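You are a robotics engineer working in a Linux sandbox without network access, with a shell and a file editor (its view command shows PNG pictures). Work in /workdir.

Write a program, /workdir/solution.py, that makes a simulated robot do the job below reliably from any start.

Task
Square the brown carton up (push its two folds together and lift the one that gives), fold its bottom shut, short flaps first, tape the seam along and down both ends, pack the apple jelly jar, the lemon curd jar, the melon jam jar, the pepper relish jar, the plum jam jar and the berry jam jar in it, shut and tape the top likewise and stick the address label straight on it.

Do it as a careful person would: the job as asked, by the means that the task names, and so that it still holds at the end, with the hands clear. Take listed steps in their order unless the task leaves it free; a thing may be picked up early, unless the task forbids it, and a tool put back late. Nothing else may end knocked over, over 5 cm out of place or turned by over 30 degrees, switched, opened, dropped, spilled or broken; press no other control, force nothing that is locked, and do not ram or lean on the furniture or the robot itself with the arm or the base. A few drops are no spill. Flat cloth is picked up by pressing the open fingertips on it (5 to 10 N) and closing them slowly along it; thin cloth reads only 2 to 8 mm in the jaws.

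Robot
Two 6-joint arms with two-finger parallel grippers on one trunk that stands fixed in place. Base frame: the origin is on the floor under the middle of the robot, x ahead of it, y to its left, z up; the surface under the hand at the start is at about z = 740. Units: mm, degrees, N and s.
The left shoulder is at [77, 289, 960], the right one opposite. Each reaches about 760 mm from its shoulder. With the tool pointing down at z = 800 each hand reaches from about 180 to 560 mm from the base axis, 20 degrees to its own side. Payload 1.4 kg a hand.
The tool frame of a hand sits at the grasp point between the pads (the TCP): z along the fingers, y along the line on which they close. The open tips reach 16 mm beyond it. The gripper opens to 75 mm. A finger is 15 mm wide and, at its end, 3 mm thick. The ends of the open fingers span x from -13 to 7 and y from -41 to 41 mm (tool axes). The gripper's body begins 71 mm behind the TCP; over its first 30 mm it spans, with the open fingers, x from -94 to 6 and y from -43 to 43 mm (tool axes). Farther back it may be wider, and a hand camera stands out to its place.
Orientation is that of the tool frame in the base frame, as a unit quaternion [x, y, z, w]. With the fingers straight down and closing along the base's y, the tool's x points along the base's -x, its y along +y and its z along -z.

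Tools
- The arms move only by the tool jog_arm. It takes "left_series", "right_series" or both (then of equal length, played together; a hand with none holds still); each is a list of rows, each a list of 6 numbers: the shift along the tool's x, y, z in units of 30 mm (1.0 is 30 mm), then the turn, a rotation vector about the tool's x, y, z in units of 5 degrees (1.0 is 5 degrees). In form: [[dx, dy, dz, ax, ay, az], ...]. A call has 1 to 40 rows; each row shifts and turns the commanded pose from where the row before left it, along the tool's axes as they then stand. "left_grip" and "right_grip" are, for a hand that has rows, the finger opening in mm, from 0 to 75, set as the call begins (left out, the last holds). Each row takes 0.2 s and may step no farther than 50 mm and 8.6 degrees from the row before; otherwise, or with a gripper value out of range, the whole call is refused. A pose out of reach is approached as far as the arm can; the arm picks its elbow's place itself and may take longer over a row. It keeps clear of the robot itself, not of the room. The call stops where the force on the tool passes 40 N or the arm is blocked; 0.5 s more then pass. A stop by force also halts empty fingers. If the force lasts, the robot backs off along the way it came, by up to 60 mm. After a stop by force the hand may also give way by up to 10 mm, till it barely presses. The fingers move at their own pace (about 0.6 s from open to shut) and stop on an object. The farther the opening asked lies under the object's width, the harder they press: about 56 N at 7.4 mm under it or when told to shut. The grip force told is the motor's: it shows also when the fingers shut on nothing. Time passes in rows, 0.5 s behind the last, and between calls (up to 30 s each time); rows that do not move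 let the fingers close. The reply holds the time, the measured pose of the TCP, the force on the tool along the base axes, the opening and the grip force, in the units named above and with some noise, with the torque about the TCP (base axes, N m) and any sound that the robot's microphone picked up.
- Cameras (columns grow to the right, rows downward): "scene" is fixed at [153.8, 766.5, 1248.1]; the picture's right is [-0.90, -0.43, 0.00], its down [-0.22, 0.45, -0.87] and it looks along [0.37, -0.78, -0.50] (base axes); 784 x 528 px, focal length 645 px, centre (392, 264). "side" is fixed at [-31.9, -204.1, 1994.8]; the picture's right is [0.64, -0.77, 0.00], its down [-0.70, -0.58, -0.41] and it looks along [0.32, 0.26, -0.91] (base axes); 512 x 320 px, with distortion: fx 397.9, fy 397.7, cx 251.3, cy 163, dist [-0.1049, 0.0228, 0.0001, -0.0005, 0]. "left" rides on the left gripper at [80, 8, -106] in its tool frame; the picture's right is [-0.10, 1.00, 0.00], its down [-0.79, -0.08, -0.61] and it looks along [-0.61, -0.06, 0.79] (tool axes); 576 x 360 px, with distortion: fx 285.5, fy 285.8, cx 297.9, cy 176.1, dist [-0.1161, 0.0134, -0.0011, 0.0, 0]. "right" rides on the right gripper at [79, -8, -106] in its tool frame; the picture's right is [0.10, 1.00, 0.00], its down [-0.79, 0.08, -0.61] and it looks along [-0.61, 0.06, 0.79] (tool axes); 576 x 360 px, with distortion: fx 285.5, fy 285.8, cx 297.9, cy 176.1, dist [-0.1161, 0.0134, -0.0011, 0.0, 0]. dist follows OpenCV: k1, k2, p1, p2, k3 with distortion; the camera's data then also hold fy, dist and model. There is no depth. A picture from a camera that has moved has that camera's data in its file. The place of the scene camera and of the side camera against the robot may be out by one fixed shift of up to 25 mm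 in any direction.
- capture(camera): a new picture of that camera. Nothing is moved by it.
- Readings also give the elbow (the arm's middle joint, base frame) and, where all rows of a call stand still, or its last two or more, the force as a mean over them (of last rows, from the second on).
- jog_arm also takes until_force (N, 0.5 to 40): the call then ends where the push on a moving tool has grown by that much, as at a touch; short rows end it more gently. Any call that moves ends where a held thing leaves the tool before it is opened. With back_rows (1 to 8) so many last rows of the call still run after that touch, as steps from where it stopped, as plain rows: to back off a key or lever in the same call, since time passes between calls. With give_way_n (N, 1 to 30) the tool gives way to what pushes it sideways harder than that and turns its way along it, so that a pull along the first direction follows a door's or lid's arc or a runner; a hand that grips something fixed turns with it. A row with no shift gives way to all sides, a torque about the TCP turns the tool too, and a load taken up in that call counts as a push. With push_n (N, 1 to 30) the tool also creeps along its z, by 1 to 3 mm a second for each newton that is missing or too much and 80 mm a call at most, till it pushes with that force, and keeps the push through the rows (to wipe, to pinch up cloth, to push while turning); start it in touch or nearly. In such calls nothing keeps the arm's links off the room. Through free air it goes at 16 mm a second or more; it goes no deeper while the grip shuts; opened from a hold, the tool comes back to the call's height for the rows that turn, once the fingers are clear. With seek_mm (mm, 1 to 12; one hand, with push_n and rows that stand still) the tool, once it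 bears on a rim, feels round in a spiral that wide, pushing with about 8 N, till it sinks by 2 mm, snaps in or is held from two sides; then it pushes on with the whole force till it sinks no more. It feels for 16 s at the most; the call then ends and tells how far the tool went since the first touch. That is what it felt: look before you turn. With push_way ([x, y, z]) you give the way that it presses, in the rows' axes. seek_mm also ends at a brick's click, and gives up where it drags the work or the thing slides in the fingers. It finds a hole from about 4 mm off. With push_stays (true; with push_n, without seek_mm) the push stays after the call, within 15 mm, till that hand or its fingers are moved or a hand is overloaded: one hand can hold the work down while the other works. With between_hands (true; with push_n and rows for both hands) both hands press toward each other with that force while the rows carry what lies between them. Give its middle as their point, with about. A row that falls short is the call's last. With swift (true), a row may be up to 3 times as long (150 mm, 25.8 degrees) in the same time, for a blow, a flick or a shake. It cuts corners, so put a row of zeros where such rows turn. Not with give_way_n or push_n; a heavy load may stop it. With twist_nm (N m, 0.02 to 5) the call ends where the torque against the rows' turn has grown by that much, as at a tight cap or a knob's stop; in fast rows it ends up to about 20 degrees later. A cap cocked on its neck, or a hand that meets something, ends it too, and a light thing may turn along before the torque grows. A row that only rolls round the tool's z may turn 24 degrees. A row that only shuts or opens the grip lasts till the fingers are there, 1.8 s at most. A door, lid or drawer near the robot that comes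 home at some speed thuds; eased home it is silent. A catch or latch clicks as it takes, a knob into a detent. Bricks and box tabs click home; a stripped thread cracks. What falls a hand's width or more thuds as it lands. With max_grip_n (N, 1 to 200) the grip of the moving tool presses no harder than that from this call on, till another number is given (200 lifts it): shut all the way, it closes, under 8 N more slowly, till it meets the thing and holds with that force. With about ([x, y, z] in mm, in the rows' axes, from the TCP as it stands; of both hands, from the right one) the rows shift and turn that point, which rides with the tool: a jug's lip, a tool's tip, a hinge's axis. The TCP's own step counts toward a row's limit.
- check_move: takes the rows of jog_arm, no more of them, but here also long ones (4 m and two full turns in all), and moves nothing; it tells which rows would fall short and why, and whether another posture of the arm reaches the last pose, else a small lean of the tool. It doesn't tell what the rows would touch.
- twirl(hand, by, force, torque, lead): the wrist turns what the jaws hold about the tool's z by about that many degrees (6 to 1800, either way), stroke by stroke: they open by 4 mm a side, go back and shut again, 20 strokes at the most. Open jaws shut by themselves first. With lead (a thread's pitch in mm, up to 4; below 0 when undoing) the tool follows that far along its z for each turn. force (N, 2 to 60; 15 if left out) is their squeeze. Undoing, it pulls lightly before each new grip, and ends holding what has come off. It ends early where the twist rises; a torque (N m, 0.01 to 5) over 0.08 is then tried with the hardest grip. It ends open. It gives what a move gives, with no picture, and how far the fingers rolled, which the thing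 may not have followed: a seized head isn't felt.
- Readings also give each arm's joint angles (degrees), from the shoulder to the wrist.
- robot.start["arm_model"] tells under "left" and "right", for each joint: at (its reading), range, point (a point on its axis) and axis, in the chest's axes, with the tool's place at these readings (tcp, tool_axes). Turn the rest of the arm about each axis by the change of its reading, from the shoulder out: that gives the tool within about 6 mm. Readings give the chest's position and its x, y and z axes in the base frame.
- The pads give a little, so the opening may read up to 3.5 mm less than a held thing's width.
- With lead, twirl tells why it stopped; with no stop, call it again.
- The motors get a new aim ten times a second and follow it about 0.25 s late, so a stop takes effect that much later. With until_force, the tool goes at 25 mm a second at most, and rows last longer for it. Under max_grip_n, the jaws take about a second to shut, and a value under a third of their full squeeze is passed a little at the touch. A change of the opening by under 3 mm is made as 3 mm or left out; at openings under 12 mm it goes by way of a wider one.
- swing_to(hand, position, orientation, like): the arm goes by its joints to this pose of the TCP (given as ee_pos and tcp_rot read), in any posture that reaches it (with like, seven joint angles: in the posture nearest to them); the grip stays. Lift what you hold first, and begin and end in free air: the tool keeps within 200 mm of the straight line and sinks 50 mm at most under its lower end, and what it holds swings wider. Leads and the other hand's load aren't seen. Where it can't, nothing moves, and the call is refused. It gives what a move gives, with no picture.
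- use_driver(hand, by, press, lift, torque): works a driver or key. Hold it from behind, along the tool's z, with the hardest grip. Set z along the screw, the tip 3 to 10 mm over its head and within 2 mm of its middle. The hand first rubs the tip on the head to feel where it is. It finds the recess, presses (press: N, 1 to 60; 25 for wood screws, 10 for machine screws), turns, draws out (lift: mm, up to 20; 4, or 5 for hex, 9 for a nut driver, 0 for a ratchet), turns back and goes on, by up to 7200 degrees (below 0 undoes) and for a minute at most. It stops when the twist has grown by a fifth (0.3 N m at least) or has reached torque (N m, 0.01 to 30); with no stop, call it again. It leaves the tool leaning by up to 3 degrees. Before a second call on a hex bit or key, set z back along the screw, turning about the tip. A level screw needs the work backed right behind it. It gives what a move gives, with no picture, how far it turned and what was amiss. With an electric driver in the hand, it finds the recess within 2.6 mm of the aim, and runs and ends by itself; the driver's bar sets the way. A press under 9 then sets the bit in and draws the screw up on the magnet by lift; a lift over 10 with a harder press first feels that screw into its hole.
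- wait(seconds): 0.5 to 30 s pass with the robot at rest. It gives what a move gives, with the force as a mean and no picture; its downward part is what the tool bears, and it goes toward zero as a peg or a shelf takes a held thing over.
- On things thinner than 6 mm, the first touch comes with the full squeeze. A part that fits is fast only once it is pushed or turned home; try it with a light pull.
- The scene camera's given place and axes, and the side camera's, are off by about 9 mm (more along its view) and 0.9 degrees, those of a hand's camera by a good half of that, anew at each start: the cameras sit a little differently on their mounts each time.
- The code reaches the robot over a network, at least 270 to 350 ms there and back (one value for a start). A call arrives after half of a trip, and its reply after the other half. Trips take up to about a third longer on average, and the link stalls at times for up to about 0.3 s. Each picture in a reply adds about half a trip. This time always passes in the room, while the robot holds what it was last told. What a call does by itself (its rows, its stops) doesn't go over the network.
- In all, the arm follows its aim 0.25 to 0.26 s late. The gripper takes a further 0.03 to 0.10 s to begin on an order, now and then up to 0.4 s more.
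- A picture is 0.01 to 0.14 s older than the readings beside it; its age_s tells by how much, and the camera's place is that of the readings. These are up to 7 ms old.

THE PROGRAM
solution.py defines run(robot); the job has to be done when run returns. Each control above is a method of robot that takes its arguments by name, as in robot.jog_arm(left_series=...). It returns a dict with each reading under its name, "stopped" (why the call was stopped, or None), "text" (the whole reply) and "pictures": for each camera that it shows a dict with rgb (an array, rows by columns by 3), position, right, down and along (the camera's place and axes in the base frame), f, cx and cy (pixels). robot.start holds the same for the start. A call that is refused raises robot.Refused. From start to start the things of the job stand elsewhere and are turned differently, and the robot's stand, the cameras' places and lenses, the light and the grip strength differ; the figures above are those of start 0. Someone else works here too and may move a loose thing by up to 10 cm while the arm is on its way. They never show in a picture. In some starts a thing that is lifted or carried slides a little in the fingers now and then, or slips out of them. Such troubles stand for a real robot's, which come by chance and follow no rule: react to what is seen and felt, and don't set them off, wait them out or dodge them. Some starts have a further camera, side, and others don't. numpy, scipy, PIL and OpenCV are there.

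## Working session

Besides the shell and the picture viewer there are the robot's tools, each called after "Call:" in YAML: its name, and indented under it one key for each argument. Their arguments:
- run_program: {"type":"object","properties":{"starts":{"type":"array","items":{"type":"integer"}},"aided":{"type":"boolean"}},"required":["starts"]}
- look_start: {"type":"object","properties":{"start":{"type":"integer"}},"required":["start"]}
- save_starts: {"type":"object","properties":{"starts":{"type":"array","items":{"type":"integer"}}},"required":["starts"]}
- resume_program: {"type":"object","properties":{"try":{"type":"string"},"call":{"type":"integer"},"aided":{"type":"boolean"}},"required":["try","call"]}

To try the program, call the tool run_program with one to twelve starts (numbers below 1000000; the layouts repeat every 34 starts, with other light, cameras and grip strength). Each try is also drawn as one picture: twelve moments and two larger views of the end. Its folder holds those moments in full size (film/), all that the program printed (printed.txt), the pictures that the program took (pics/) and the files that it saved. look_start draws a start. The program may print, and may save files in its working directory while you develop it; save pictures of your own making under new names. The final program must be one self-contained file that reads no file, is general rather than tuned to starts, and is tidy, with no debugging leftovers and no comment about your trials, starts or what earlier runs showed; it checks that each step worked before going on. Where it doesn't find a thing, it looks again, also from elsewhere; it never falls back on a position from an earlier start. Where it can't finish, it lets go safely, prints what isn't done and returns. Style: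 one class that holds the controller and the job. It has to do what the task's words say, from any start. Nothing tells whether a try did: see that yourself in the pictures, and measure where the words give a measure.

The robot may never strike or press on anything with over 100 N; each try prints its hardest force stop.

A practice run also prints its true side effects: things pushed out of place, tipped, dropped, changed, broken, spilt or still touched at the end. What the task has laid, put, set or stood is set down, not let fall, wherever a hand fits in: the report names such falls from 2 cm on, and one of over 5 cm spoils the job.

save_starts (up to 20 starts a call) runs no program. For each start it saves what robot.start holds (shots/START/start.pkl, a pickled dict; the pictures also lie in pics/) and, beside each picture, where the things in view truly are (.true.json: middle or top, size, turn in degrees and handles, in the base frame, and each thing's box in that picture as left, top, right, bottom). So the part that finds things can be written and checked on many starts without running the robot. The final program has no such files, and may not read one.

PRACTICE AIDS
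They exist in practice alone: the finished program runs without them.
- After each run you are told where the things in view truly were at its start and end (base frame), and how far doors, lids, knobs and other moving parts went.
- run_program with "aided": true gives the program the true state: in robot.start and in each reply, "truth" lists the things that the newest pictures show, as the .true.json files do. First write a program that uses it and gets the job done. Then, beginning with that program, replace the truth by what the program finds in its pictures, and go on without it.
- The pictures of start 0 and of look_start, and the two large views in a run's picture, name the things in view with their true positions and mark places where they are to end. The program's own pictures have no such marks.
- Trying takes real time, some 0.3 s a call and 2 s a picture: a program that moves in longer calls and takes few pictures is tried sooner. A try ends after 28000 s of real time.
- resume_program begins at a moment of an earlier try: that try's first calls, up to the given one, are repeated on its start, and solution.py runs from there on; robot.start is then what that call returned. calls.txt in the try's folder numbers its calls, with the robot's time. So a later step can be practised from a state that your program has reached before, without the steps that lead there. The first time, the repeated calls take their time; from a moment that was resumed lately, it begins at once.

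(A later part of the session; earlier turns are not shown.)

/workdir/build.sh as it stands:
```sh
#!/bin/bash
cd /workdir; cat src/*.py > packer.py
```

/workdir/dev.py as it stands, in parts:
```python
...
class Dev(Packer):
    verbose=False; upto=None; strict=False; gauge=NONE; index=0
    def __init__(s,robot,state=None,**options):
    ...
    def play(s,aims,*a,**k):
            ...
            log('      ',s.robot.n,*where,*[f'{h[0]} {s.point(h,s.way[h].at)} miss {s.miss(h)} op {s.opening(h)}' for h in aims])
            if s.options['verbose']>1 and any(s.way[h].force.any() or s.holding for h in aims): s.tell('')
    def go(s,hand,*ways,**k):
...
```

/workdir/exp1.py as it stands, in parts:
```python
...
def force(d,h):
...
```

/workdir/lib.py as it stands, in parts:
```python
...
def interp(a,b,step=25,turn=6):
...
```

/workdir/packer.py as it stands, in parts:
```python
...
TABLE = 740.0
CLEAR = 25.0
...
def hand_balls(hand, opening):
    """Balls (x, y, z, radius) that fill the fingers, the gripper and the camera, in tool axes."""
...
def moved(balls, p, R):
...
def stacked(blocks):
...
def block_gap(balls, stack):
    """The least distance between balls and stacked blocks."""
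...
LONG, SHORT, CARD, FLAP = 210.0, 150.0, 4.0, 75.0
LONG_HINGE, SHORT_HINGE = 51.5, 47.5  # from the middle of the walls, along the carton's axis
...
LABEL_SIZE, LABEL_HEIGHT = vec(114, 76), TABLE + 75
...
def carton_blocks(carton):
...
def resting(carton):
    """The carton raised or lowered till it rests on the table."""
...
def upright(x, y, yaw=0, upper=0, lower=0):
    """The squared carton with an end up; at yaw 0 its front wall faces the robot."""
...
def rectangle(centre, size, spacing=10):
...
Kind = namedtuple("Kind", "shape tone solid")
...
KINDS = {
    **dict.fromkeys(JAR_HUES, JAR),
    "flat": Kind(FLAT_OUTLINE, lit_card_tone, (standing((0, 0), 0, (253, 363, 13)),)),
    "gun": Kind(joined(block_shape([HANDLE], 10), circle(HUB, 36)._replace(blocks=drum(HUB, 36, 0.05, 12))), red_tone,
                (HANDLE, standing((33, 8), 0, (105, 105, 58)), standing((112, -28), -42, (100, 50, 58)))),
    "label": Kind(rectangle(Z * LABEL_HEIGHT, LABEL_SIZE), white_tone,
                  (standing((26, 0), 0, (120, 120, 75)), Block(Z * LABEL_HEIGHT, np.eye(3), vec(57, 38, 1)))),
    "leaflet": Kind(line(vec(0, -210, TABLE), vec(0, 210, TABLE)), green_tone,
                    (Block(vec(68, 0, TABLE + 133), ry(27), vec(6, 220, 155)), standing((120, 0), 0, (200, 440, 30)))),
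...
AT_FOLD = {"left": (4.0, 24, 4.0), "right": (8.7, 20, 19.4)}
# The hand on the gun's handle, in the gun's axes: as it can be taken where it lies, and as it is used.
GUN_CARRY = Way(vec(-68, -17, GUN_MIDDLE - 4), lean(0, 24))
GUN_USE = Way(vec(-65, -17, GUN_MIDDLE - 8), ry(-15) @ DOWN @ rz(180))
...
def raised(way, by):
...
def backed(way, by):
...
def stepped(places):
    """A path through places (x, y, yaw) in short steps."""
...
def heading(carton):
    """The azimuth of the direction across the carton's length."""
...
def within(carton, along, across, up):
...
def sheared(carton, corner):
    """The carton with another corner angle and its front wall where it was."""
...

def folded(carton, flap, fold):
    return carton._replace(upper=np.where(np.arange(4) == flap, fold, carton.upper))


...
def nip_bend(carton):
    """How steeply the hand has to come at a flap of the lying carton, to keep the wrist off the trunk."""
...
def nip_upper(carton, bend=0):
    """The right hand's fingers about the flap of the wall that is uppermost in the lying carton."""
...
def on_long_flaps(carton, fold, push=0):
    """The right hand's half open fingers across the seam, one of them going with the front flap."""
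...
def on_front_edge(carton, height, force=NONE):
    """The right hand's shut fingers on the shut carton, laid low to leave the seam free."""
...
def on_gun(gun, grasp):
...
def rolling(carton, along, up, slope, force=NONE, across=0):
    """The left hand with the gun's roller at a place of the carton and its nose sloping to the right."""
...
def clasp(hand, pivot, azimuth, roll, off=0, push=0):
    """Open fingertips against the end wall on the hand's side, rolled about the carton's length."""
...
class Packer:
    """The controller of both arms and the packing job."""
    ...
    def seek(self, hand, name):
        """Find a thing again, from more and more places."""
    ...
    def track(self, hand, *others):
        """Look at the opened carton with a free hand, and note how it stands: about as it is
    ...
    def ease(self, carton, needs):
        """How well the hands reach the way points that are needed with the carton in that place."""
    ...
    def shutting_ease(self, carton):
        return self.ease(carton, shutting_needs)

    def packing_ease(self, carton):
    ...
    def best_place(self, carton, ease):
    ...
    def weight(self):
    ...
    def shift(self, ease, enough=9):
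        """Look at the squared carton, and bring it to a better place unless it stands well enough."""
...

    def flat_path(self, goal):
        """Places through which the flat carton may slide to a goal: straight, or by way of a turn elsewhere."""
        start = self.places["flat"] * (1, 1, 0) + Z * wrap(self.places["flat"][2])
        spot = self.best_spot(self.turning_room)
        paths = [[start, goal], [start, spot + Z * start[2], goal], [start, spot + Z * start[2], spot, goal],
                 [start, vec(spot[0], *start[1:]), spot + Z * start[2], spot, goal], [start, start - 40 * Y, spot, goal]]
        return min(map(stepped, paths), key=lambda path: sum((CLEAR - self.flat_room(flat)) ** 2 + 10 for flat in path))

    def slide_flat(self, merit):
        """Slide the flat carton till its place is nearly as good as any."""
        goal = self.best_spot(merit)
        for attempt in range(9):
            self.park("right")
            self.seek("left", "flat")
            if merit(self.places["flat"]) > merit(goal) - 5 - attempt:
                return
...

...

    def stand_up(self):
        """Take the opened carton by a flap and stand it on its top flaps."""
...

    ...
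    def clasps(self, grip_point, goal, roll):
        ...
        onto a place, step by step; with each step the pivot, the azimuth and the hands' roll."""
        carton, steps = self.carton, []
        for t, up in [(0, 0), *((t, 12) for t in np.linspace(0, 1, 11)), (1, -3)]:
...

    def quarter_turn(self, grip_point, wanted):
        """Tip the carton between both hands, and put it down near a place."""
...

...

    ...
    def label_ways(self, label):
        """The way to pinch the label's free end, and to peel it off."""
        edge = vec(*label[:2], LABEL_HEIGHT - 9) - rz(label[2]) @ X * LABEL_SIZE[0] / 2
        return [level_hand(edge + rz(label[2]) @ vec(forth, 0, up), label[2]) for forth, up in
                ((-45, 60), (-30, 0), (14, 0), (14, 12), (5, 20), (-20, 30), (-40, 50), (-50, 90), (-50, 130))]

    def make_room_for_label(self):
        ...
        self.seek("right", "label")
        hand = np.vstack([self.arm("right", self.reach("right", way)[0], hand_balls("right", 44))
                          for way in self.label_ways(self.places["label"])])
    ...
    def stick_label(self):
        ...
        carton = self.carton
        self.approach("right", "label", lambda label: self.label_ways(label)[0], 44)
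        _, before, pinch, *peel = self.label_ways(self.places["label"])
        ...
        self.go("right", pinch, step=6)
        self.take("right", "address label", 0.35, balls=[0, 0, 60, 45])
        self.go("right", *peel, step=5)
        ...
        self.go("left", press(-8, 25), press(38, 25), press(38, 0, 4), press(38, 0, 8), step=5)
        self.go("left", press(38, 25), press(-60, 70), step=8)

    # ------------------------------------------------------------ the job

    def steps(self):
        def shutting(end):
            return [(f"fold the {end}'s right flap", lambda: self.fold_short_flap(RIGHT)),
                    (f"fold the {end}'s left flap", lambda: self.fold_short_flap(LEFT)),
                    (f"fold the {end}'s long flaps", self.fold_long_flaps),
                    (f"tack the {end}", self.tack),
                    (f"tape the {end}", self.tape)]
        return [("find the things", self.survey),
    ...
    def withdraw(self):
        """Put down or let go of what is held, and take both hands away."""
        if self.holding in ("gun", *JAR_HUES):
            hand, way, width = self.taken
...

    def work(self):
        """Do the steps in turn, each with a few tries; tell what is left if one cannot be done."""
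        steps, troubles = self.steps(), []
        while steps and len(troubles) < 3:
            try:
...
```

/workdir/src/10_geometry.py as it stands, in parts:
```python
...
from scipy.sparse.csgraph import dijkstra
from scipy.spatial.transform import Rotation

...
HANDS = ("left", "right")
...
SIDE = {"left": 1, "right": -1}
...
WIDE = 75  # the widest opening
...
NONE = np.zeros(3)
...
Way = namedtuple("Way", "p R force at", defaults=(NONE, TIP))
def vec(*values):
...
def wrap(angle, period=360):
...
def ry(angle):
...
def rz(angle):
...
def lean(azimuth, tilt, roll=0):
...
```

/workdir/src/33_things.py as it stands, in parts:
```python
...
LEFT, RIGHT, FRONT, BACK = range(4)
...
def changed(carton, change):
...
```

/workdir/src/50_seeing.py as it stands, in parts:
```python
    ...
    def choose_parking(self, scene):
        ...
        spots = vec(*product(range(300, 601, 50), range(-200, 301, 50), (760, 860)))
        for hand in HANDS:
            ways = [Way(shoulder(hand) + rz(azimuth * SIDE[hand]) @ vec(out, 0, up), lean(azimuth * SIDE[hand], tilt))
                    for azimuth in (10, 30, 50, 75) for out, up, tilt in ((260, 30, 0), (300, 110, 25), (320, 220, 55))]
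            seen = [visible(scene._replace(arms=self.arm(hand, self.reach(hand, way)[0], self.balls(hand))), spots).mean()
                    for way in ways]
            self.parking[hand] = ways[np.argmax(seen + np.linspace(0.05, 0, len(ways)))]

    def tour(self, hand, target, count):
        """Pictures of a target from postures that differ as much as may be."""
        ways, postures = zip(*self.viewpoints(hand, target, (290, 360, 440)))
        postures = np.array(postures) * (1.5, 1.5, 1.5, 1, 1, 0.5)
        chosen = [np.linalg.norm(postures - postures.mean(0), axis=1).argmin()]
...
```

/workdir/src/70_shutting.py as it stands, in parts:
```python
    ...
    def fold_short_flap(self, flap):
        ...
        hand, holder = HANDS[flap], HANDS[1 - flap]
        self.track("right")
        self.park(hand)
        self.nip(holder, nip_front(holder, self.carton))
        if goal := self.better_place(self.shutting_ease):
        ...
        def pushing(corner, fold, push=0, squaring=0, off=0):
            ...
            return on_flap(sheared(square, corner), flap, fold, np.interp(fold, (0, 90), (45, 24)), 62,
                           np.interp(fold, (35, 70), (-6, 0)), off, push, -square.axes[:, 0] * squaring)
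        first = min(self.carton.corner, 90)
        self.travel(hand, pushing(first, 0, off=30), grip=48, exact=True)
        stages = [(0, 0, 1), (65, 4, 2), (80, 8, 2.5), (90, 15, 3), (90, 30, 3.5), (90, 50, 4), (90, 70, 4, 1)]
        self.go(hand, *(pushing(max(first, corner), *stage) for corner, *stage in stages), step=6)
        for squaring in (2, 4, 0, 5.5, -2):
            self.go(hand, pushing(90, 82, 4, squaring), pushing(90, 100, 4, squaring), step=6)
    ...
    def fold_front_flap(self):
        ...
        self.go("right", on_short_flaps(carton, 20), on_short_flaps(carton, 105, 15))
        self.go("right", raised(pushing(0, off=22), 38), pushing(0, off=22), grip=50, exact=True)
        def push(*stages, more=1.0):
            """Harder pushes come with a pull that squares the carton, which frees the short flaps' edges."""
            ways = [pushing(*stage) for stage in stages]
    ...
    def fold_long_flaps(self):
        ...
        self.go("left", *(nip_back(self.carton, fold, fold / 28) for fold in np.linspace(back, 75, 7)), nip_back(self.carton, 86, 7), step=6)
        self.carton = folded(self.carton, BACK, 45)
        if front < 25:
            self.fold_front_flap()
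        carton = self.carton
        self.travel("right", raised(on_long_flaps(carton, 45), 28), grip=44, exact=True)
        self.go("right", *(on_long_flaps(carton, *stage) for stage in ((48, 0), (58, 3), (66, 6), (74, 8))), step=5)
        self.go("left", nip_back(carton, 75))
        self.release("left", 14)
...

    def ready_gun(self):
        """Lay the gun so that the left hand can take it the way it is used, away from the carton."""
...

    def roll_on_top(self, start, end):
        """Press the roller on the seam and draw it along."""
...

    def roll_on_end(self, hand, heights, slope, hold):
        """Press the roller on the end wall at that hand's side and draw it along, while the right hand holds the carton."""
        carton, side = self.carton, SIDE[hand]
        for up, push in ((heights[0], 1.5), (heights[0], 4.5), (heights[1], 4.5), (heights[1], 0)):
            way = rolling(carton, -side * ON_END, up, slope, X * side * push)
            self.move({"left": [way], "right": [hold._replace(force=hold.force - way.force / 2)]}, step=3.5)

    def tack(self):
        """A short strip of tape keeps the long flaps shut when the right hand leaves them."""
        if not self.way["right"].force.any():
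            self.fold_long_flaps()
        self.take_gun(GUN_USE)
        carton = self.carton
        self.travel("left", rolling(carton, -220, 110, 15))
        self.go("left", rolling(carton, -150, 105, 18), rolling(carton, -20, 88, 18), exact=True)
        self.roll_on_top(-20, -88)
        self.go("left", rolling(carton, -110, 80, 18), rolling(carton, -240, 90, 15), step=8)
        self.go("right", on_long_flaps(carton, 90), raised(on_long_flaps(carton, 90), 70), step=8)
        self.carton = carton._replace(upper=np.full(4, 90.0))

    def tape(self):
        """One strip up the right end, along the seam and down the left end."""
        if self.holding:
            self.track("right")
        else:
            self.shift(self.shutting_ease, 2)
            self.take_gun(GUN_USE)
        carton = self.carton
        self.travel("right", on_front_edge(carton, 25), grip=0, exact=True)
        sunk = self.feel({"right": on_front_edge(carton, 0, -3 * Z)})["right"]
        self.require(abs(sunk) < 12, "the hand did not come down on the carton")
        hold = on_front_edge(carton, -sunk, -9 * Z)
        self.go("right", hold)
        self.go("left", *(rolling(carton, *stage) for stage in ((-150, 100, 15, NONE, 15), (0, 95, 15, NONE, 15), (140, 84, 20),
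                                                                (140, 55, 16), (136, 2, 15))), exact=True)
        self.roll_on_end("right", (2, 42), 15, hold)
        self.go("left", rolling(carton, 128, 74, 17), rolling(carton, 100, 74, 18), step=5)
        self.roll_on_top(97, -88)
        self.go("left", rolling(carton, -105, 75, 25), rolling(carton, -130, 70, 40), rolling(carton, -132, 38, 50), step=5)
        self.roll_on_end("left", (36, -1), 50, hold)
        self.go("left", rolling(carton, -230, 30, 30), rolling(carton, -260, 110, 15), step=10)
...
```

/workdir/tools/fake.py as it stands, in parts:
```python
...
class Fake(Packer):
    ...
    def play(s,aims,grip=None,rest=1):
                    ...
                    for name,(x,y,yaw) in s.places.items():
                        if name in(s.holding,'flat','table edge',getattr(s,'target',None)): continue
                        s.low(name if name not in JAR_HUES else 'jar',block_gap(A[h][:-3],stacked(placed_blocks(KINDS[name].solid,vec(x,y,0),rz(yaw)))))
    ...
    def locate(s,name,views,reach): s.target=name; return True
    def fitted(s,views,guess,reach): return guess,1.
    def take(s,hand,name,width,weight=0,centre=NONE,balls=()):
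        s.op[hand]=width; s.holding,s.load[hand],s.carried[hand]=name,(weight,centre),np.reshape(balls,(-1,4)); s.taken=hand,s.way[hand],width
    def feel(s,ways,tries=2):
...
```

```bash
cd /workdir; python - <<'E'
import sys; sys.path.insert(0,'tools'); from sub import *
# ---- short flaps
sub('70','''        self.track("right")
        self.park(hand)
''','''        self.track("right", *(self.carton._replace(corner=corner) for corner in (45, 60, 75, 88) if abs(corner - self.carton.corner) > 8))
        self.park(hand)
''')
sub('70','np.interp(fold, (35, 70), (-6, 0)), off','np.interp(fold, (30, 60), (-16, 0)), off')
sub('70','''        stages = [(0, 0, 1), (65, 4, 2), (80, 8, 2.5), (90, 15, 3), (90, 30, 3.5), (90, 50, 4), (90, 70, 4, 1)]
        self.go(hand, *(pushing(max(first, corner), *stage) for corner, *stage in stages), step=6)
''','''        self.carton = sheared(square, max(first, 72))
        self.go(hand, pushing(first, 0, 1), pushing(max(first, 65), 4, 2), pushing(max(first, 78), 8, 2.5), step=6)
        self.go(hand, pushing(90, 15, 3), pushing(90, 30, 3.5), step=3)
        self.go(hand, pushing(90, 50, 4), pushing(90, 70, 4, 1), step=5)
''')
# ---- long flaps
sub('70','''        self.carton = folded(self.carton, BACK, 45)
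        if front < 25:
            self.fold_front_flap()
        carton = self.carton
''','''        self.carton = folded(self.carton, BACK, 45)
        if front < 25:
            self.fold_front_flap()
        self.carton = folded(self.carton, BACK, 86)
        self.track("right")
        carton = self.carton
''')
sub('70','''pushing(0, off=22), grip=50, exact=True)
        def push''','''pushing(0, off=22), grip=50, exact=True)

        def push''')
# ---- gun
cut('70','    def ready_gun','    def roll_on_top','''    def move_gun(self, goal):
        """Lay the gun in another place, held as suits both places."""
        room = self.room("left", 75, ["gun", "table"])
        self.park("right")
        grasp = max(GUN_CARRIES, key=lambda grasp: min(10, room(*(raised(on_gun(gun, grasp), up) for up in (0, 75)
                                                                  for gun in (self.places["gun"], goal)))))
        self.take_gun(grasp)
        self.put_gun(goal, grasp)

    def ready_gun(self):
        """See that the gun lies where the left hand can take it the way it is used, away from the carton."""
        self.seek("left", "gun")
        if self.gun_home is None:
            self.gun_home = self.places["gun"]
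        room, edge = self.room("left", 75, ["gun", "table"]), self.places["table edge"][0]
        hub = vec(*self.gun_home[:2], 0) + rz(self.gun_home[2]) @ HUB
        beside = np.vstack([moved(hand_balls("left", 50), *clasp("left", vec(390, -20, 815), 0, roll, 30)[:2]) for roll in (-30, 60)])

        def merit(gun):
            ways = [raised(on_gun(gun, grasp), up) for grasp in (GUN_CARRIES[0], GUN_USE) for up in (0, 75)]
            blocks = placed_blocks(KINDS["gun"].solid, vec(*gun[:2], 0), rz(gun[2]))
            return min(room(*ways), self.room_for(blocks, ["gun"]), 12) + min(block_gap(beside, stacked(blocks)), CLEAR) / 10
        guns = [vec(*(vec(x, y, 0) - rz(yaw) @ HUB)[:2], yaw) for x, y, yaw in
                product(np.arange(edge + 70, 580, 30), hub[1] - np.arange(0, 100, 30), range(-100, -19, 10))]
        gun = max(guns, key=lambda gun: merit(gun) - np.linalg.norm(gun - self.gun_home) / 200)
        if merit(self.places["gun"]) < merit(gun) - 6:
            self.move_gun(gun)

    def return_gun(self):
        for _ in range(3):
            self.seek("left", "gun")
            off = self.places["gun"] - self.gun_home
            if np.linalg.norm(off[:2]) < 22 and abs(wrap(off[2])) < 12:
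                return
            self.move_gun(self.gun_home)
        raise self.Failed("the gun does not go back to its place")

''')
sub('39','GUN_CARRY = Way(vec(-68, -17, GUN_MIDDLE - 4), lean(0, 24))','''GUN_CARRIES = [Way(vec(-68, -17, GUN_MIDDLE - 4), R) for R in (lean(0, 24), lean(0, 5), lean(180, 5), lean(180, 24))]''')
sub('39',"as it can be taken where it lies, and as it is used","as it may be taken to be moved, and as it is used")
# ---- tape
cut('70','    def roll_on_end',None,'''    def roll_on_end(self, hand, heights, slope, hold):
        """Press the roller on the end wall at that hand's side and draw it along, while the right hand holds the carton."""
        carton, side = self.carton, SIDE[hand]

        def press(up, push, deeper=0):
            way = rolling(carton, -side * (ON_END - deeper), up, slope, X * side * push)
            self.move({"left": [way], "right": [hold._replace(force=hold.force - way.force / 2)]}, step=2.7)
        press(heights[0], 1.5)
        deeper, push = np.clip(side * self.miss("left") @ carton.axes[:, 0], 0, 8), 4.2 + self.weight() / 10
        for up, share in ((heights[0], 1), (heights[1], 1), (heights[1], 0)):
            press(up, push * share, deeper)

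    def tack(self):
        """A short strip of tape keeps the long flaps shut when the right hand leaves them."""
        if not self.way["right"].force.any():
            self.ready_gun()
            self.fold_long_flaps()
        self.take_gun(GUN_USE)
        carton = self.carton
        self.travel("left", rolling(carton, -220, 110, 15))
        self.go("left", rolling(carton, -150, 105, 18), rolling(carton, -20, 88, 18), exact=True)
        self.roll_on_top(-20, -88)
        self.go("left", rolling(carton, -110, 80, 18), rolling(carton, -240, 90, 15), step=8)
        self.go("right", on_long_flaps(carton, 90), raised(on_long_flaps(carton, 90), 70), step=8)
        self.track("right", carton._replace(upper=np.full(4, 90.0)))
        self.require(min(self.carton.upper[FRONT:]) > 72, "the long flaps spring open")
        self.carton = self.carton._replace(upper=np.full(4, 90.0))

    def tape(self):
        """One strip up the right end, along the seam and down the left end. Tape rips off
        the roll for as long as it sticks, and snaps where the strip ends."""
        if not self.holding:
            self.ready_gun()
            self.shift(self.shutting_ease, 2)
            self.take_gun(GUN_USE)
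        carton = self.carton
        self.travel("right", on_front_edge(carton, 25), grip=0, exact=True)
        sunk = self.feel({"right": on_front_edge(carton, 0, -3 * Z)})["right"]
        self.require(abs(sunk) < 12, "the hand did not come down on the carton")
        hold = on_front_edge(carton, -sunk, -11 * Z)
        self.go("right", hold)
        self.go("left", *(rolling(carton, *stage) for stage in ((-150, 100, 15, NONE, 15), (0, 95, 15, NONE, 15), (140, 84, 20),
                                                                (140, 55, 16), (136, 2, 15))), exact=True)
        self.heard()
        self.roll_on_end("right", (2, 42), 15, hold)
        first = self.heard("rip", "snap")
        if not self.packed:  # the empty carton turns a little under that push
            carton = self.carton = changed(carton, np.r_[-1, 1.5, 1.5, np.zeros(5)])
        self.go("left", rolling(carton, 128, 74, 17), rolling(carton, 100, 74, 18), step=5)
        self.roll_on_top(97, -88)
        self.go("left", rolling(carton, -105, 75, 25), rolling(carton, -130, 70, 40), rolling(carton, -132, 38, 50), step=5)
        middle = self.heard("rip", "snap")
        self.roll_on_end("left", (36, -1), 50, hold)
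        last = self.heard("rip", "snap")
        self.go("left", rolling(carton, -230, 30, 30), rolling(carton, -260, 110, 15), step=10)
        self.go("right", on_front_edge(carton, 0), on_front_edge(carton, 60), step=8)
        self.park("right")
        self.put_gun(self.places["gun"], GUN_USE)
        self.note("tape", first, middle, last)
        self.require(first[-2:] == last[:2] == ["rip"] * 2 and len(middle) > 3 and "snap" not in middle, "the tape does not stick all along")
''')
sub('62','''        return self.ease(carton, shutting_needs)
''','''        square = sheared(carton, 90)
        taping = [self.arm(hand, self.reach(hand, way)[0], hand_balls(hand, 0))
                  for hand, way in zip(HANDS, (rolling(square, 140, 55, 16), on_front_edge(square, 0)))]
        return min(self.ease(carton, shutting_needs), gap(*taping) - 35)
''')
# ---- withdraw
sub('80','''        if self.holding in ("gun", *JAR_HUES):''','''        for hand in HANDS:
            self.anchor(hand)
        if self.holding in ("gun", *JAR_HUES):''')
cut('80','''        for hand in HANDS:
            self.release''','    def work','''        for hand in HANDS:
            self.release(hand, min(self.opening(hand) + 12, WIDE))
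            if np.linalg.norm(self.way[hand].p - self.parking[hand].p) > 30:
                back = backed(self.way[hand], 45)
                with suppress(self.Failed):
                    self.go(hand, *(way for way in (back, raised(back, 35)) if self.reach(hand, way)[1] > 2), step=10)
                if np.linalg.norm(self.miss(hand)) > 20:
                    self.anchor(hand)
        self.park(*HANDS)

''')
sub('80','len(troubles) < 3','len(troubles) < 4')
E
grep -n "parking" src/*.py | head; sed -n '/def survey/,$p' src/50_seeing.py; sed -n '/^def lean/,/^def [a-k]/p' src/10_geometry.py; grep -n "def white_tone" -B2 -A6 src/36_vision.py; grep -n "^def rectangle" -A6 src/33_things.py
```

```text
src/40_motion.py:19:        self.places, self.parking, self.packed, self.sounds = {"clutter": NONE}, {}, [], []
src/50_seeing.py:46:            self.travel(hand, self.parking[hand])
src/50_seeing.py:48:    def choose_parking(self, scene):
src/50_seeing.py:56:            self.parking[hand] = ways[np.argmax(seen + np.linspace(0.05, 0, len(ways)))]
src/50_seeing.py:217:        self.choose_parking(self.view_of("scene", self.robot.start["pictures"]["scene"]))
src/60_jars.py:51:        for hand in sorted(HANDS, key=lambda h: -np.linalg.norm(self.way[h].p - self.parking[h].p)):
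src/60_jars.py:52:            self.travel(hand, raised(strokes[hand][0], 45) if hand in strokes else self.parking[hand], grip=opening)
src/80_job.py:40:            if np.linalg.norm(self.way[hand].p - self.parking[hand].p) > 30:
    def survey(self):
        """Calibrate arms and cameras and find everything on the table."""
        self.choose_parking(self.view_of("scene", self.robot.start["pictures"]["scene"]))
        self.park(*HANDS)
        views, scene, rough = self.tours()
        tips = self.calibrate(views, rough)
        views = [self.located(view, self.error) for view in views]
        turns = np.arange(-40, 41, 8)
        for rank in range(4):
            for hand, targets in (("right", ((340, -170), (600, -140))), ("left", ((640, 40), (490, 420)))):
                views += sum((self.inspect(hand, vec(*target, TABLE + 40), rank=rank) for target in targets), [])
                self.park(hand)
            self.find("table edge", views, vec(270, 0, 0), (150, 0), least=0.1)
            self.find("leaflet", views, vec(770, 130, 0), (180, 200), turns[2:-2], 14)
            self.find("gun", views, vec(520, 430, 0), (220, 200), turns, 12)
            self.find("label", views, vec(640, -150, 0), (200, 180), turns, 8)
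            self.places.update(self.find_jars(views, (500, -50), 340))
            missing = [name for name in KINDS if name not in self.places]
            if not missing:
                break
        self.require(not missing, "not found: " + ", ".join(missing))
        names = ["flat", "gun", "label", *JAR_HUES]
        self.align_scene(scene, names)
        for reach in (7, 3):
            self.bundle(self.edges_in(views + [scene], names, reach), tips)
        del self.places["clutter"]
def lean(azimuth, tilt, roll=0):
    """The axes of a tool that points down, tilted toward an azimuth, with its camera behind it."""
    return rz(azimuth) @ ry(-tilt) @ DOWN @ rz(roll)


def place(point, R, force=NONE, at=TIP):
    """The way point that brings the tool's point `at` to `point`."""
    at = np.asarray(at, float)
    return Way(np.asarray(point, float) - R @ at, R, np.asarray(force, float), at)


def blend(a, b, t):
80-
81-
82:def white_tone(rgb):
83-    darkest = log_colours(rgb).min(0)
84-    return ramp(darkest - ndimage.maximum_filter(darkest, 31), -0.42, -0.22) * ramp(darkest, 4.2, 4.6)
85-
86-
87-def red_tone(rgb):
88-    r, g, b = log_colours(rgb)
87:def rectangle(centre, size, spacing=10):
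88-    corners = vec([1, 1, 0], [-1, 1, 0], [-1, -1, 0], [1, -1, 0], [1, 1, 0]) * (*size, 0) / 2 + centre
89-    return joined(*(line(a, b, spacing) for a, b in zip(corners, corners[1:])))
90-
91-
92-def line(a, b, spacing=10):
93-    points = np.linspace(a, b, 3 + int(np.linalg.norm(b - a) / spacing + 0.01))[1:-1]
```

```bash
cd /workdir; python - <<'E'
import sys; sys.path.insert(0,'tools'); from sub import *
sub('80','''                back = backed(self.way[hand], 45)
                with suppress(self.Failed):
                    self.go(hand, *(way for way in (back, raised(back, 35)) if self.reach(hand, way)[1] > 2), step=10)
''','''                ways = [way for way in (backed(self.way[hand], 45), raised(backed(self.way[hand], 45), 35)) if self.reach(hand, way)[1] > 2]
                with suppress(self.Failed):
                    self.go(hand, self.way[hand], *ways, step=10)
''')
# ---- label
sub('38','''    "leaflet":''','''    "stuck label": Kind(rectangle(Z * (TABLE + 2 * LONG_HINGE + CARD), LABEL_SIZE), white_tone, ()),
    "leaflet":''')
sub('50','missing = [name for name in KINDS if name not in self.places]','missing = sorted(KINDS.keys() - self.places.keys() - {"stuck label"})')
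sub('75','''        edge = vec(*label[:2], LABEL_HEIGHT - 9) - rz''','''        edge = vec(*label[:2], LABEL_HEIGHT) - rz''',
 '((-45, 60), (-30, 0), (14, 0), (14, 12), (5, 20), (-20, 30), (-40, 50), (-50, 90), (-50, 130))','((-45, 55), (-28, 9), (22, 9), (18, 14), (8, 19), (-15, 27), (-35, 45), (-45, 80), (-45, 120))',
 'hand_balls("right", 44))','hand_balls("right", 56))',
 'self.label_ways(label)[0], 44)','self.label_ways(label)[0], 56)',
 '"address label", 0.35,','"address label", (-1, 1.5),',
 '''        self.go("left", press(38, 25), press(-60, 70), step=8)
''','''        self.go("left", press(38, 25), press(-60, 70), step=8)
        self.check_label()

    def check_label(self):
        self.park("left")
        self.track("right")
        self.places["stuck label"] = vec(*within(self.carton, 0, 30, 0)[:2], heading(self.carton) + 90)
        self.seek("right", "stuck label")
        self.note("label", self.places["stuck label"], self.carton.centre, heading(self.carton))
        self.require(abs(wrap(self.places["stuck label"][2] - heading(self.carton), 90)) < 9, "the label is askew")
''')
# ---- tipping
sub('39','''def folded(carton, flap, fold):''','''def tipped(carton, tilt, point, spot, share):
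    """The carton tipped away from the robot about its length. One of its points has gone a share
    of the way to a spot, and that share of its heading is gone."""
    axes = rz(heading(carton) * (1 - share)) @ ry(tilt) @ rz(-heading(carton)) @ carton.axes
    pivot = within(carton, *point) * (1 - share) + vec(*spot[:2], 0) * share
    return resting(carton._replace(centre=pivot - axes @ point, axes=axes))


def lifted(carton, by):
    return carton._replace(centre=carton.centre + Z * by)


def folded(carton, flap, fold):''')
cut('75','''        carton, steps = self.carton, []''','    def quarter_turn','''        steps = []
        for t, up in [(0, 0), *((t, 12) for t in np.linspace(0, 1, 11)), (1, -3)]:
            between = tipped(self.carton, 90 * t, grip_point, goal, min(2 * t, 1))
            steps.append((between, within(between, *grip_point) + Z * up, heading(between), roll - 90 * t))
        return steps

''')
cut('65','    def stand_up',None,'''    def swing_up(self, goal, first):
        """How the lying carton, held by its flap and tipped that far at first, goes upright and to a goal, step by step."""
        lying, room = self.carton, self.room("right", 0, ["carton", "table"])
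        point = lying.axes.T @ (nip_upper(lying).p - lying.centre)
        start, end = within(lying, *point), within(goal, *point)

        def steps(nearer, aside, delay):
            spot = vec(end[0] - nearer, end[1] + aside * (start[1] - end[1]))
            swing = [tipped(lying, first + (90 - first) * t, point, spot - (0, (spot[1] - start[1]) * (1 - t ** delay)), t)
                     for t in np.linspace(0, 1, 7)]
            carry = [goal._replace(centre=centre) for centre in np.linspace(swing[-1].centre, goal.centre, 4)[1:]]
            return [swing[0], *(lifted(carton, 12) for carton in swing[1:] + carry)]

        def merit(path):
            hand = room(*map(nip_upper, path))
            return min(hand, 12) + 3 * min(hand, 3) + 2 * min(self.room_for(carton_blocks(carton), ["carton"]) for carton in path[1:-1])
        return max((steps(*choice) for choice in product((0, 30, 60), (0, 0.3, 0.6, 1), (0, 1.5))), key=merit)

    def stand_up(self):
        """Take the opened carton by a flap and stand it on its top flaps."""
        self.park("left")
        goal = self.best_place(upright(400, -10), self.shutting_ease)
        self.track("right", *(resting(sheared(self.carton, corner)) for corner in (30, 58)), sheared(goal, 50))
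        if self.carton.axes[2, 2] > 0.9:
            return
        lying, goal, bend = self.carton, sheared(goal, self.carton.corner), nip_bend(self.carton)
        start, path = nip_upper(lying, bend), self.swing_up(goal, bend - 8)
        self.travel("right", backed(start, 35), grip=44, exact=True)
        self.go("right", start, step=8)
        self.go("right", raised(start, 1.4 * (bend - 15)), grip=16, step=8)
        self.take("right", "carton", (0.7, 12))
        self.go("right", *(nip_upper(carton, give) for carton, give in zip(path, [8, 6, 4, 2] + [0] * 6)), step=12)
        self.go("right", raised(nip_upper(goal), -4), step=5)
        self.release("right", 30)
        self.carton = goal
        self.go("right", backed(nip_upper(goal), 20), backed(nip_upper(goal, -8), 50))
        self.track("right", lying)
        self.require(self.carton.axes[2, 2] > 0.9, "the carton does not stand")
''')
cut('65','    def flat_path','    def slide_flat','''    def flat_path(self, goal):
        """Places through which the flat carton may slide to a goal, keeping as clear of things as it can."""
        start = self.places["flat"] * (1, 1, 0) + Z * wrap(self.places["flat"][2])
        low, high = np.minimum(start, goal), np.maximum(start, goal)
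        places = vec(start, goal, *product(np.arange(low[0] - 60, high[0] + 21, 20), np.arange(low[1] - 80, high[1] + 81, 20),
                                           np.linspace(low[2], high[2], 2 + int((high[2] - low[2]) / 7))))
        crowding = 1 + ((CLEAR - vec(*map(self.flat_room, places))) / 8) ** 3
        apart = cdist(places * (1, 1, 3), places * (1, 1, 3))
        before = dijkstra((apart < 48) * (apart + 2) * (crowding[:, None] + crowding), indices=1, return_predecessors=True)[1]
        path = [0]
        while path[-1] != 1:
            path.append(before[path[-1]])
        return stepped(places[path])

''')
sub('10','from scipy.spatial.transform','from scipy.spatial.distance import cdist\nfrom scipy.spatial.transform')
sub('tools/fake.py','''    def take(s,hand,name,width,weight=0,centre=NONE,balls=()):
''','''    def heard(s,*k): return ['rip']*5
    def fitted(s,views,guess,reach): return guess,1.+min(guess.upper)/1000*(s.holding=='gun')
    def take(s,hand,name,widths,weight=0,centre=NONE,balls=()):
        width=max(0.3,min(np.mean(widths),widths[0]+5 if widths[0]>5 else 2.6))
''',"    def fitted(s,views,guess,reach): return guess,1.\n","")
sub('dev.py','verbose=False; upto=None;','sounds=[]; verbose=False; upto=None;',
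 "if s.options['verbose']>1 and any(","if (s.options['verbose']>1 or s.index in s.options.get('watch',())) and any(")
E
grep -n "^def vec" -A3 src/10_geometry.py; ./build.sh; nproc; (for g in "0 1 2 3 4" "5 6 7 8 9" "10 12 13 17" "18 19 21 27 32"; do python tools/fake.py $g > tmp/f_${g%% *}.txt 2>&1 & done; wait); cat tmp/f_0.txt tmp/f_5.txt tmp/f_10.txt tmp/f_18.txt | cut -c1-220
```

```text
46:def vec(*values):
47-    return np.array(values, float)
48-
49-
2
Traceback (most recent call last):
  File "/workdir/tools/fake.py", line 66, in <module>
    for n in map(int,a): check(n,'-v' in sys.argv,upto)
                         ~~~~~^^^^^^^^^^^^^^^^^^^^^^^^^
  File "/workdir/tools/fake.py", line 55, in check
    try: step()
         ~~~~^^
  File "/workdir/packer.py", line 2162, in stick_label
    self.check_label()
    ~~~~~~~~~~~~~~~~^^
  File "/workdir/packer.py", line 2168, in check_label
    self.seek("right", "stuck label")
    ~~~~~~~~~^^^^^^^^^^^^^^^^^^^^^^^^
  File "/workdir/packer.py", line 1476, in seek
    views += self.inspect(hand, vec(*self.places[name][:2], TABLE + 30), rank=rank)
             ~~~~~~~~~~~~^^^^^^^^^^^^^^^^^^^^^^^^^^^^^^^^^^^^^^^^^^^^^^^^^^^^^^^^^^
  File "/workdir/packer.py", line 1301, in inspect
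    self.travel(hand, ways[rank * 7 % len(ways)][0])
    ~~~~~~~~~~~^^^^^^^^^^^^^^^^^^^^^^^^^^^^^^^^^^^^^
  File "/workdir/packer.py", line 1215, in travel
    self.play({hand: self.aims_along(hand, ways[:-2] + [way])}, rest=2 if exact else 1,
    ~~~~~~~~~^^^^^^^^^^^^^^^^^^^^^^^^^^^^^^^^^^^^^^^^^^^^^^^^^^^^^^^^^^^^^^^^^^^^^^^^^^
  File "/workdir/tools/fake.py", line 36, in play
    s.low(name if name not in JAR_HUES else 'jar',block_gap(A[h][:-3],stacked(placed_blocks(KINDS[name].solid,vec(x,y,0),rz(yaw)))))
                                                  ~~~~~~~~~^^^^^^^^^^^^^^^^^^^^^^^^^^^^^^^^^^^^^^^^^^^^^^^^^^^^^^^^^^^^^^^^^^^^^^^^
  File "/workdir/packer.py", line 262, in block_gap
    centres, axes, halves = stack
    ^^^^^^^^^^^^^^^^^^^^^
ValueError: not enough values to unpack (expected 3, got 0)
Traceback (most recent call last):
  File "/workdir/tools/fake.py", line 66, in <module>
    for n in map(int,a): check(n,'-v' in sys.argv,upto)
                         ~~~~~^^^^^^^^^^^^^^^^^^^^^^^^^
  File "/workdir/tools/fake.py", line 55, in check
    try: step()
         ~~~~^^
  File "/workdir/packer.py", line 2162, in stick_label
    self.check_label()
    ~~~~~~~~~~~~~~~~^^
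  File "/workdir/packer.py", line 2168, in check_label
    self.seek("right", "stuck label")
    ~~~~~~~~~^^^^^^^^^^^^^^^^^^^^^^^^
  File "/workdir/packer.py", line 1476, in seek
    views += self.inspect(hand, vec(*self.places[name][:2], TABLE + 30), rank=rank)
             ~~~~~~~~~~~~^^^^^^^^^^^^^^^^^^^^^^^^^^^^^^^^^^^^^^^^^^^^^^^^^^^^^^^^^^
  File "/workdir/packer.py", line 1301, in inspect
    self.travel(hand, ways[rank * 7 % len(ways)][0])
    ~~~~~~~~~~~^^^^^^^^^^^^^^^^^^^^^^^^^^^^^^^^^^^^^
  File "/workdir/packer.py", line 1215, in travel
    self.play({hand: self.aims_along(hand, ways[:-2] + [way])}, rest=2 if exact else 1,
    ~~~~~~~~~^^^^^^^^^^^^^^^^^^^^^^^^^^^^^^^^^^^^^^^^^^^^^^^^^^^^^^^^^^^^^^^^^^^^^^^^^^
  File "/workdir/tools/fake.py", line 36, in play
    s.low(name if name not in JAR_HUES else 'jar',block_gap(A[h][:-3],stacked(placed_blocks(KINDS[name].solid,vec(x,y,0),rz(yaw)))))
                                                  ~~~~~~~~~^^^^^^^^^^^^^^^^^^^^^^^^^^^^^^^^^^^^^^^^^^^^^^^^^^^^^^^^^^^^^^^^^^^^^^^^
  File "/workdir/packer.py", line 262, in block_gap
    centres, axes, halves = stack
    ^^^^^^^^^^^^^^^^^^^^^
ValueError: not enough values to unpack (expected 3, got 0)
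Traceback (most recent call last):
  File "/workdir/tools/fake.py", line 66, in <module>
    for n in map(int,a): check(n,'-v' in sys.argv,upto)
                         ~~~~~^^^^^^^^^^^^^^^^^^^^^^^^^
  File "/workdir/tools/fake.py", line 55, in check
    try: step()
         ~~~~^^
  File "/workdir/packer.py", line 2162, in stick_label
    self.check_label()
    ~~~~~~~~~~~~~~~~^^
  File "/workdir/packer.py", line 2168, in check_label
    self.seek("right", "stuck label")
    ~~~~~~~~~^^^^^^^^^^^^^^^^^^^^^^^^
  File "/workdir/packer.py", line 1476, in seek
    views += self.inspect(hand, vec(*self.places[name][:2], TABLE + 30), rank=rank)
             ~~~~~~~~~~~~^^^^^^^^^^^^^^^^^^^^^^^^^^^^^^^^^^^^^^^^^^^^^^^^^^^^^^^^^^
  File "/workdir/packer.py", line 1301, in inspect
    self.travel(hand, ways[rank * 7 % len(ways)][0])
    ~~~~~~~~~~~^^^^^^^^^^^^^^^^^^^^^^^^^^^^^^^^^^^^^
  File "/workdir/packer.py", line 1215, in travel
    self.play({hand: self.aims_along(hand, ways[:-2] + [way])}, rest=2 if exact else 1,
    ~~~~~~~~~^^^^^^^^^^^^^^^^^^^^^^^^^^^^^^^^^^^^^^^^^^^^^^^^^^^^^^^^^^^^^^^^^^^^^^^^^^
  File "/workdir/tools/fake.py", line 36, in play
    s.low(name if name not in JAR_HUES else 'jar',block_gap(A[h][:-3],stacked(placed_blocks(KINDS[name].solid,vec(x,y,0),rz(yaw)))))
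                                                  ~~~~~~~~~^^^^^^^^^^^^^^^^^^^^^^^^^^^^^^^^^^^^^^^^^^^^^^^^^^^^^^^^^^^^^^^^^^^^^^^^
  File "/workdir/packer.py", line 262, in block_gap
    centres, axes, halves = stack
    ^^^^^^^^^^^^^^^^^^^^^
ValueError: not enough values to unpack (expected 3, got 0)
Traceback (most recent call last):
  File "/workdir/tools/fake.py", line 66, in <module>
    for n in map(int,a): check(n,'-v' in sys.argv,upto)
                         ~~~~~^^^^^^^^^^^^^^^^^^^^^^^^^
  File "/workdir/tools/fake.py", line 55, in check
    try: step()
         ~~~~^^
  File "/workdir/packer.py", line 2162, in stick_label
    self.check_label()
    ~~~~~~~~~~~~~~~~^^
  File "/workdir/packer.py", line 2168, in check_label
    self.seek("right", "stuck label")
    ~~~~~~~~~^^^^^^^^^^^^^^^^^^^^^^^^
  File "/workdir/packer.py", line 1476, in seek
    views += self.inspect(hand, vec(*self.places[name][:2], TABLE + 30), rank=rank)
             ~~~~~~~~~~~~^^^^^^^^^^^^^^^^^^^^^^^^^^^^^^^^^^^^^^^^^^^^^^^^^^^^^^^^^^
  File "/workdir/packer.py", line 1301, in inspect
    self.travel(hand, ways[rank * 7 % len(ways)][0])
    ~~~~~~~~~~~^^^^^^^^^^^^^^^^^^^^^^^^^^^^^^^^^^^^^
  File "/workdir/packer.py", line 1215, in travel
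    self.play({hand: self.aims_along(hand, ways[:-2] + [way])}, rest=2 if exact else 1,
    ~~~~~~~~~^^^^^^^^^^^^^^^^^^^^^^^^^^^^^^^^^^^^^^^^^^^^^^^^^^^^^^^^^^^^^^^^^^^^^^^^^^
  File "/workdir/tools/fake.py", line 36, in play
    s.low(name if name not in JAR_HUES else 'jar',block_gap(A[h][:-3],stacked(placed_blocks(KINDS[name].solid,vec(x,y,0),rz(yaw)))))
                                                  ~~~~~~~~~^^^^^^^^^^^^^^^^^^^^^^^^^^^^^^^^^^^^^^^^^^^^^^^^^^^^^^^^^^^^^^^^^^^^^^^^
  File "/workdir/packer.py", line 262, in block_gap
    centres, axes, halves = stack
    ^^^^^^^^^^^^^^^^^^^^^
ValueError: not enough values to unpack (expected 3, got 0)
```

```bash
cd /workdir; sed -i "s/if name in(s.holding,'flat','table edge'/if name in(s.holding,'flat','stuck label','table edge'/" tools/fake.py; (python tools/fake.py 0 4 21 7 > tmp/f_0.txt 2>&1 &) ; cat > tmp/tk.py <<'E'
import sys,glob,pickle; sys.path.insert(0,'/workdir')
from packer import *
np.set_printoptions(precision=0,suppress=True,linewidth=200)
P=Packer.__new__(Packer); P.note=lambda *a:None
for f in sorted(glob.glob('runs/119_start*/track*.pkl')):
    D=pickle.load(open(f,'rb')); g=D['guess'][0]
    n=int(f[-7:-4]); run=f.split('/')[1]
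    if not(glob.glob(f'runs/{run}/9_{n}.state') or glob.glob(f'runs/{run}/17_{n}.state')): continue
    out=[]
    for up in ((89,89,50,50),(90,90,90,90)):
        c,sh=P.fitted(D['views'][:2],g._replace(upper=vec(*up)),36); out+= [c.upper,round(sh,2)]
    t=D['truth']; print(run,n,*out,{k:round(v) for k,v in t[3].items() if k[0] in 'fb'} if t else None,flush=True)
E
python tmp/tk.py; sleep 45; cat tmp/f_0.txt | cut -c1-250
```

```text
119_start1 399 [89. 89. 50. 70.] 0.5 [90. 90. 94. 90.] 0.61 {'bb': 90, 'fb': 90}
119_start1 728 [89. 89. 56. 49.] 0.48 [90. 90. 90. 93.] 0.61 {'bt': 90, 'ft': 90}
119_start10 369 [89. 89. 51. 60.] 0.49 [90. 90. 91. 91.] 0.83 {'bb': 90, 'fb': 90}
119_start10 707 [89. 89. 60. 52.] 0.59 [90. 90. 91. 92.] 0.78 {'bt': 90, 'ft': 90}
119_start18 403 [89. 89. 50. 61.] 0.48 [90. 90. 81. 90.] 0.63 {'bb': 90, 'fb': 90}
119_start18 780 [89. 89. 57. 54.] 0.61 [90. 90. 90. 90.] 0.58 {'bt': 90, 'ft': 90}
119_start2 398 [89. 89. 55. 54.] 0.39 [90. 90. 94. 90.] 0.54 {'bb': 90, 'fb': 90}
119_start2 753 [89. 89. 59. 49.] 0.47 [90. 90. 90. 89.] 0.51 {'bt': 90, 'ft': 90}
119_start20 351 [89. 89. 50. 71.] 0.49 [90. 90. 93. 90.] 0.68 {'bb': 90, 'fb': 90}
119_start20 697 [89. 90. 63. 49.] 0.59 [90. 91. 90. 95.] 0.64 {'bt': 90, 'ft': 90}
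119_start26 387 [89. 89. 54. 69.] 0.38 [90. 90. 93. 90.] 0.49 {'bb': 90, 'fb': 90}
119_start26 776 [89. 89. 58. 49.] 0.46 [90. 90. 90. 90.] 0.49 {'bt': 90, 'ft': 90}
119_start26 805 [89. 89. 56. 52.] 0.5 [90. 90. 90. 90.] 0.53 {'bb': 90, 'bt': 90, 'ft': 90}
119_start4 516 [89. 89. 50. 52.] 0.45 [90. 90. 90. 90.] 0.52 {'bb': 90, 'fb': 90}
119_start4 878 [89. 89. 58. 55.] 0.5 [90. 90. 90. 90.] 0.58 {'bt': 90, 'ft': 90}
119_start5 404 [87. 92. 45. 60.] 0.48 [90. 90. 90. 90.] 0.52 {'bb': 49, 'fb': 45}
119_start5 428 [89. 91. 48. 48.] 0.57 [90. 90. 87. 90.] 0.62 {'bb': 48, 'fb': 45}
119_start5 443 [89. 89. 53. 48.] 0.49 [90. 90. 90. 90.] 0.51 {'bb': 48, 'fb': 52}
119_start5 458 [89. 89. 54. 48.] 0.64 [90. 90. 90. 90.] 0.62 {'bb': 49, 'fb': 53}
119_start5 475 [89. 89. 55. 39.] 0.56 [90. 90. 93. 90.] 0.57 {'bb': 39, 'fb': 53}
119_start5 490 [89. 89. 55. 39.] 0.59 [90. 90. 90. 94.] 0.58 {'bb': 39, 'fb': 53}
119_start5 505 [89. 89. 56. 40.] 0.61 [90. 90. 93. 90.] 0.69 {'bb': 40, 'fb': 53}
119_start5 520 [89. 89. 55. 41.] 0.58 [90. 90. 92. 90.] 0.69 {'bb': 41, 'fb': 53}
```

```bash
cd /workdir; for s in 1 2 4 5 10 18 20 26; do echo "== $s $(grep 'tack:1967\|fold_long_flaps:189[0-9] r' runs/119_start$s/log.txt | sed 's/.*\(tack\|flaps\):\([0-9]*\).*miss/\2/; s/ op.*//; s/  */ /g' | tr '\n' ' ')"; done; DEC=1 tools/lg.sh 119_start5 372 402 | cut -c1-130; cat tmp/f_0.txt | cut -c1-250
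```

```text
== 1 1890 [-10.5 -2.3 2. ] 1894 [1.6 4.9 9.1] 1967 [-3. 0.7 1.4] 1890 [-7.7 -3. -0.4] 1894 [6. 1.5 8.2] 1967 [-0.5 1. 0.5] 
== 2 1890 [-9. 1.1 3.6] 1894 [ 8.9 4.9 10.1] 1967 [-3.1 2.6 1.1] 1890 [-4.2 -1.6 1.1] 1894 [8.2 3.3 9.2] 1967 [-2.9 1.6 2.4] 
== 4 1890 [-8.5 -2.8 -2.1] 1894 [ 4. -0.1 6.4] 1967 [-1.1 1.4 1.5] 1890 [-5.8 -4.2 -2.7] 1894 [ 5.1 -1.2 6.1] 1967 [-0.5 0.3 0.8] 
== 5 1890 [-8.9 -1.2 -1.5] 1894 [-11.5 0.2 11.8] 1967 [1.2 1. 4.1] 
== 10 1890 [-13.7 -1.6 0.6] 1894 [-0.6 6.2 8.4] 1967 [-0.7 2.5 1.3] 1890 [-9.9 -3.9 0.4] 1894 [1.6 3.4 7.8] 1967 [-0.9 0.3 -1.3] 
== 18 1890 [-6.9 -1.5 4.3] 1894 [-1.1 4.8 11.5] 1967 [-1.6 1.4 -0.4] 1890 [-7.1 -2.8 1.9] 1894 [-2.4 7.2 10.1] 1967 [-1. 2.7 -1.7] 
== 20 1890 [-8.3 -2.1 -0.3] 1894 [-3. -0.8 7.2] 1967 [0.6 0.2 2.9] 1890 [-8.7 -1.3 -1.2] 1894 [-7.5 0.9 6.6] 1967 [-1.8 1.2 0.2] 
== 26 1890 [-8.7 -2.5 2.2] 1894 [2. 0.2 8.2] 1967 [-1.3 1.8 4.7] 1890 [-5.9 -3.1 -0.7] 1894 [-1. 3.7 8.2] 1967 [-0.2 1.4 0.9] 
372 push:1865 r [375 -27 984] [-1 -2 -4] l [468 28 927] [3 -1 6]
373 fold_long_flaps:1889 r [420 -151 984] [2 -6 -2]
374 fold_long_flaps:1889 r [418 -144 987] [0 1 0]
375 fold_long_flaps:1890 r [423 -146 933] [-9 -1 -2]
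376 fold_long_flaps:1891 l [470 26 931] [4 -2 -1]
377 release:1501 l [471 26 932] [4 -2 0]
378 fold_long_flaps:1893 l [448 74 933] [2 0 -5]
379 fold_long_flaps:1894 r [423 -145 932] [-12 0 12]
T end [447.6 -62.1 865.5] yaw -1.5 corner 87.7 bb=80.1 fb=79.5 lb=89.4 lt=-0.6 rb=89.4
MARK 8 call 381 t 990
== 8 tack the bottom
382 approach:1455 l [471 503 820] [1 0 0]
383 gun 1 1
383 locate gun 24 True [523 478 -40] moved [-7 2 0] err [3 -2 0]
384 take_gun:1903 l [464 504 746] [1 -2 2]
385 take_gun:1903 l [464 504 746] [2 -2 2]
386 take_gun:1903 l [464 504 746] [1 -2 2]
387 take:1494 l [464 506 746] [1 0 2]
387 take left gun 22 [0 0 0]
388 take_gun:1906 l [462 504 760] [-1 -2 -5]
389 tack:1963 l [443 160 975] [-2 0 -2]
390 tack:1964 l [434 -37 950] [-5 3 -4]
391 tack:1964 l [438 -42 956] [-1 -1 2]
392 tack:1964 l [438 -40 956] [0 0 1]
393 roll_on_top:1945 l [442 -42 941] [4 -1 9]
394 roll_on_top:1945 l [438 -37 941] [-1 4 0]
394 feel {'left': -9}
395 roll_on_top:1947 l [441 18 942] [0 -9 1]
396 roll_on_top:1948 l [445 32 941] [4 1 -2]
397 tack:1966 l [448 182 956] [2 3 -1]
398 tack:1967 r [436 -144 994] [1 1 4]
T end [460.5 -60.9 865.8] yaw 3.1 corner 87.4 bb=48.6 fb=44.8 lb=88.6 rb=88.7
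MARK 9 call 400 t 1040
== 9 tape the bottom
0
cpu 69 calls 534 rows 5785 pics 76
   fold the top's long flaps: cpu 2 calls 30 {'reach': (-8, ['push:1925', 'fold_front_flap:1928'])} 
```

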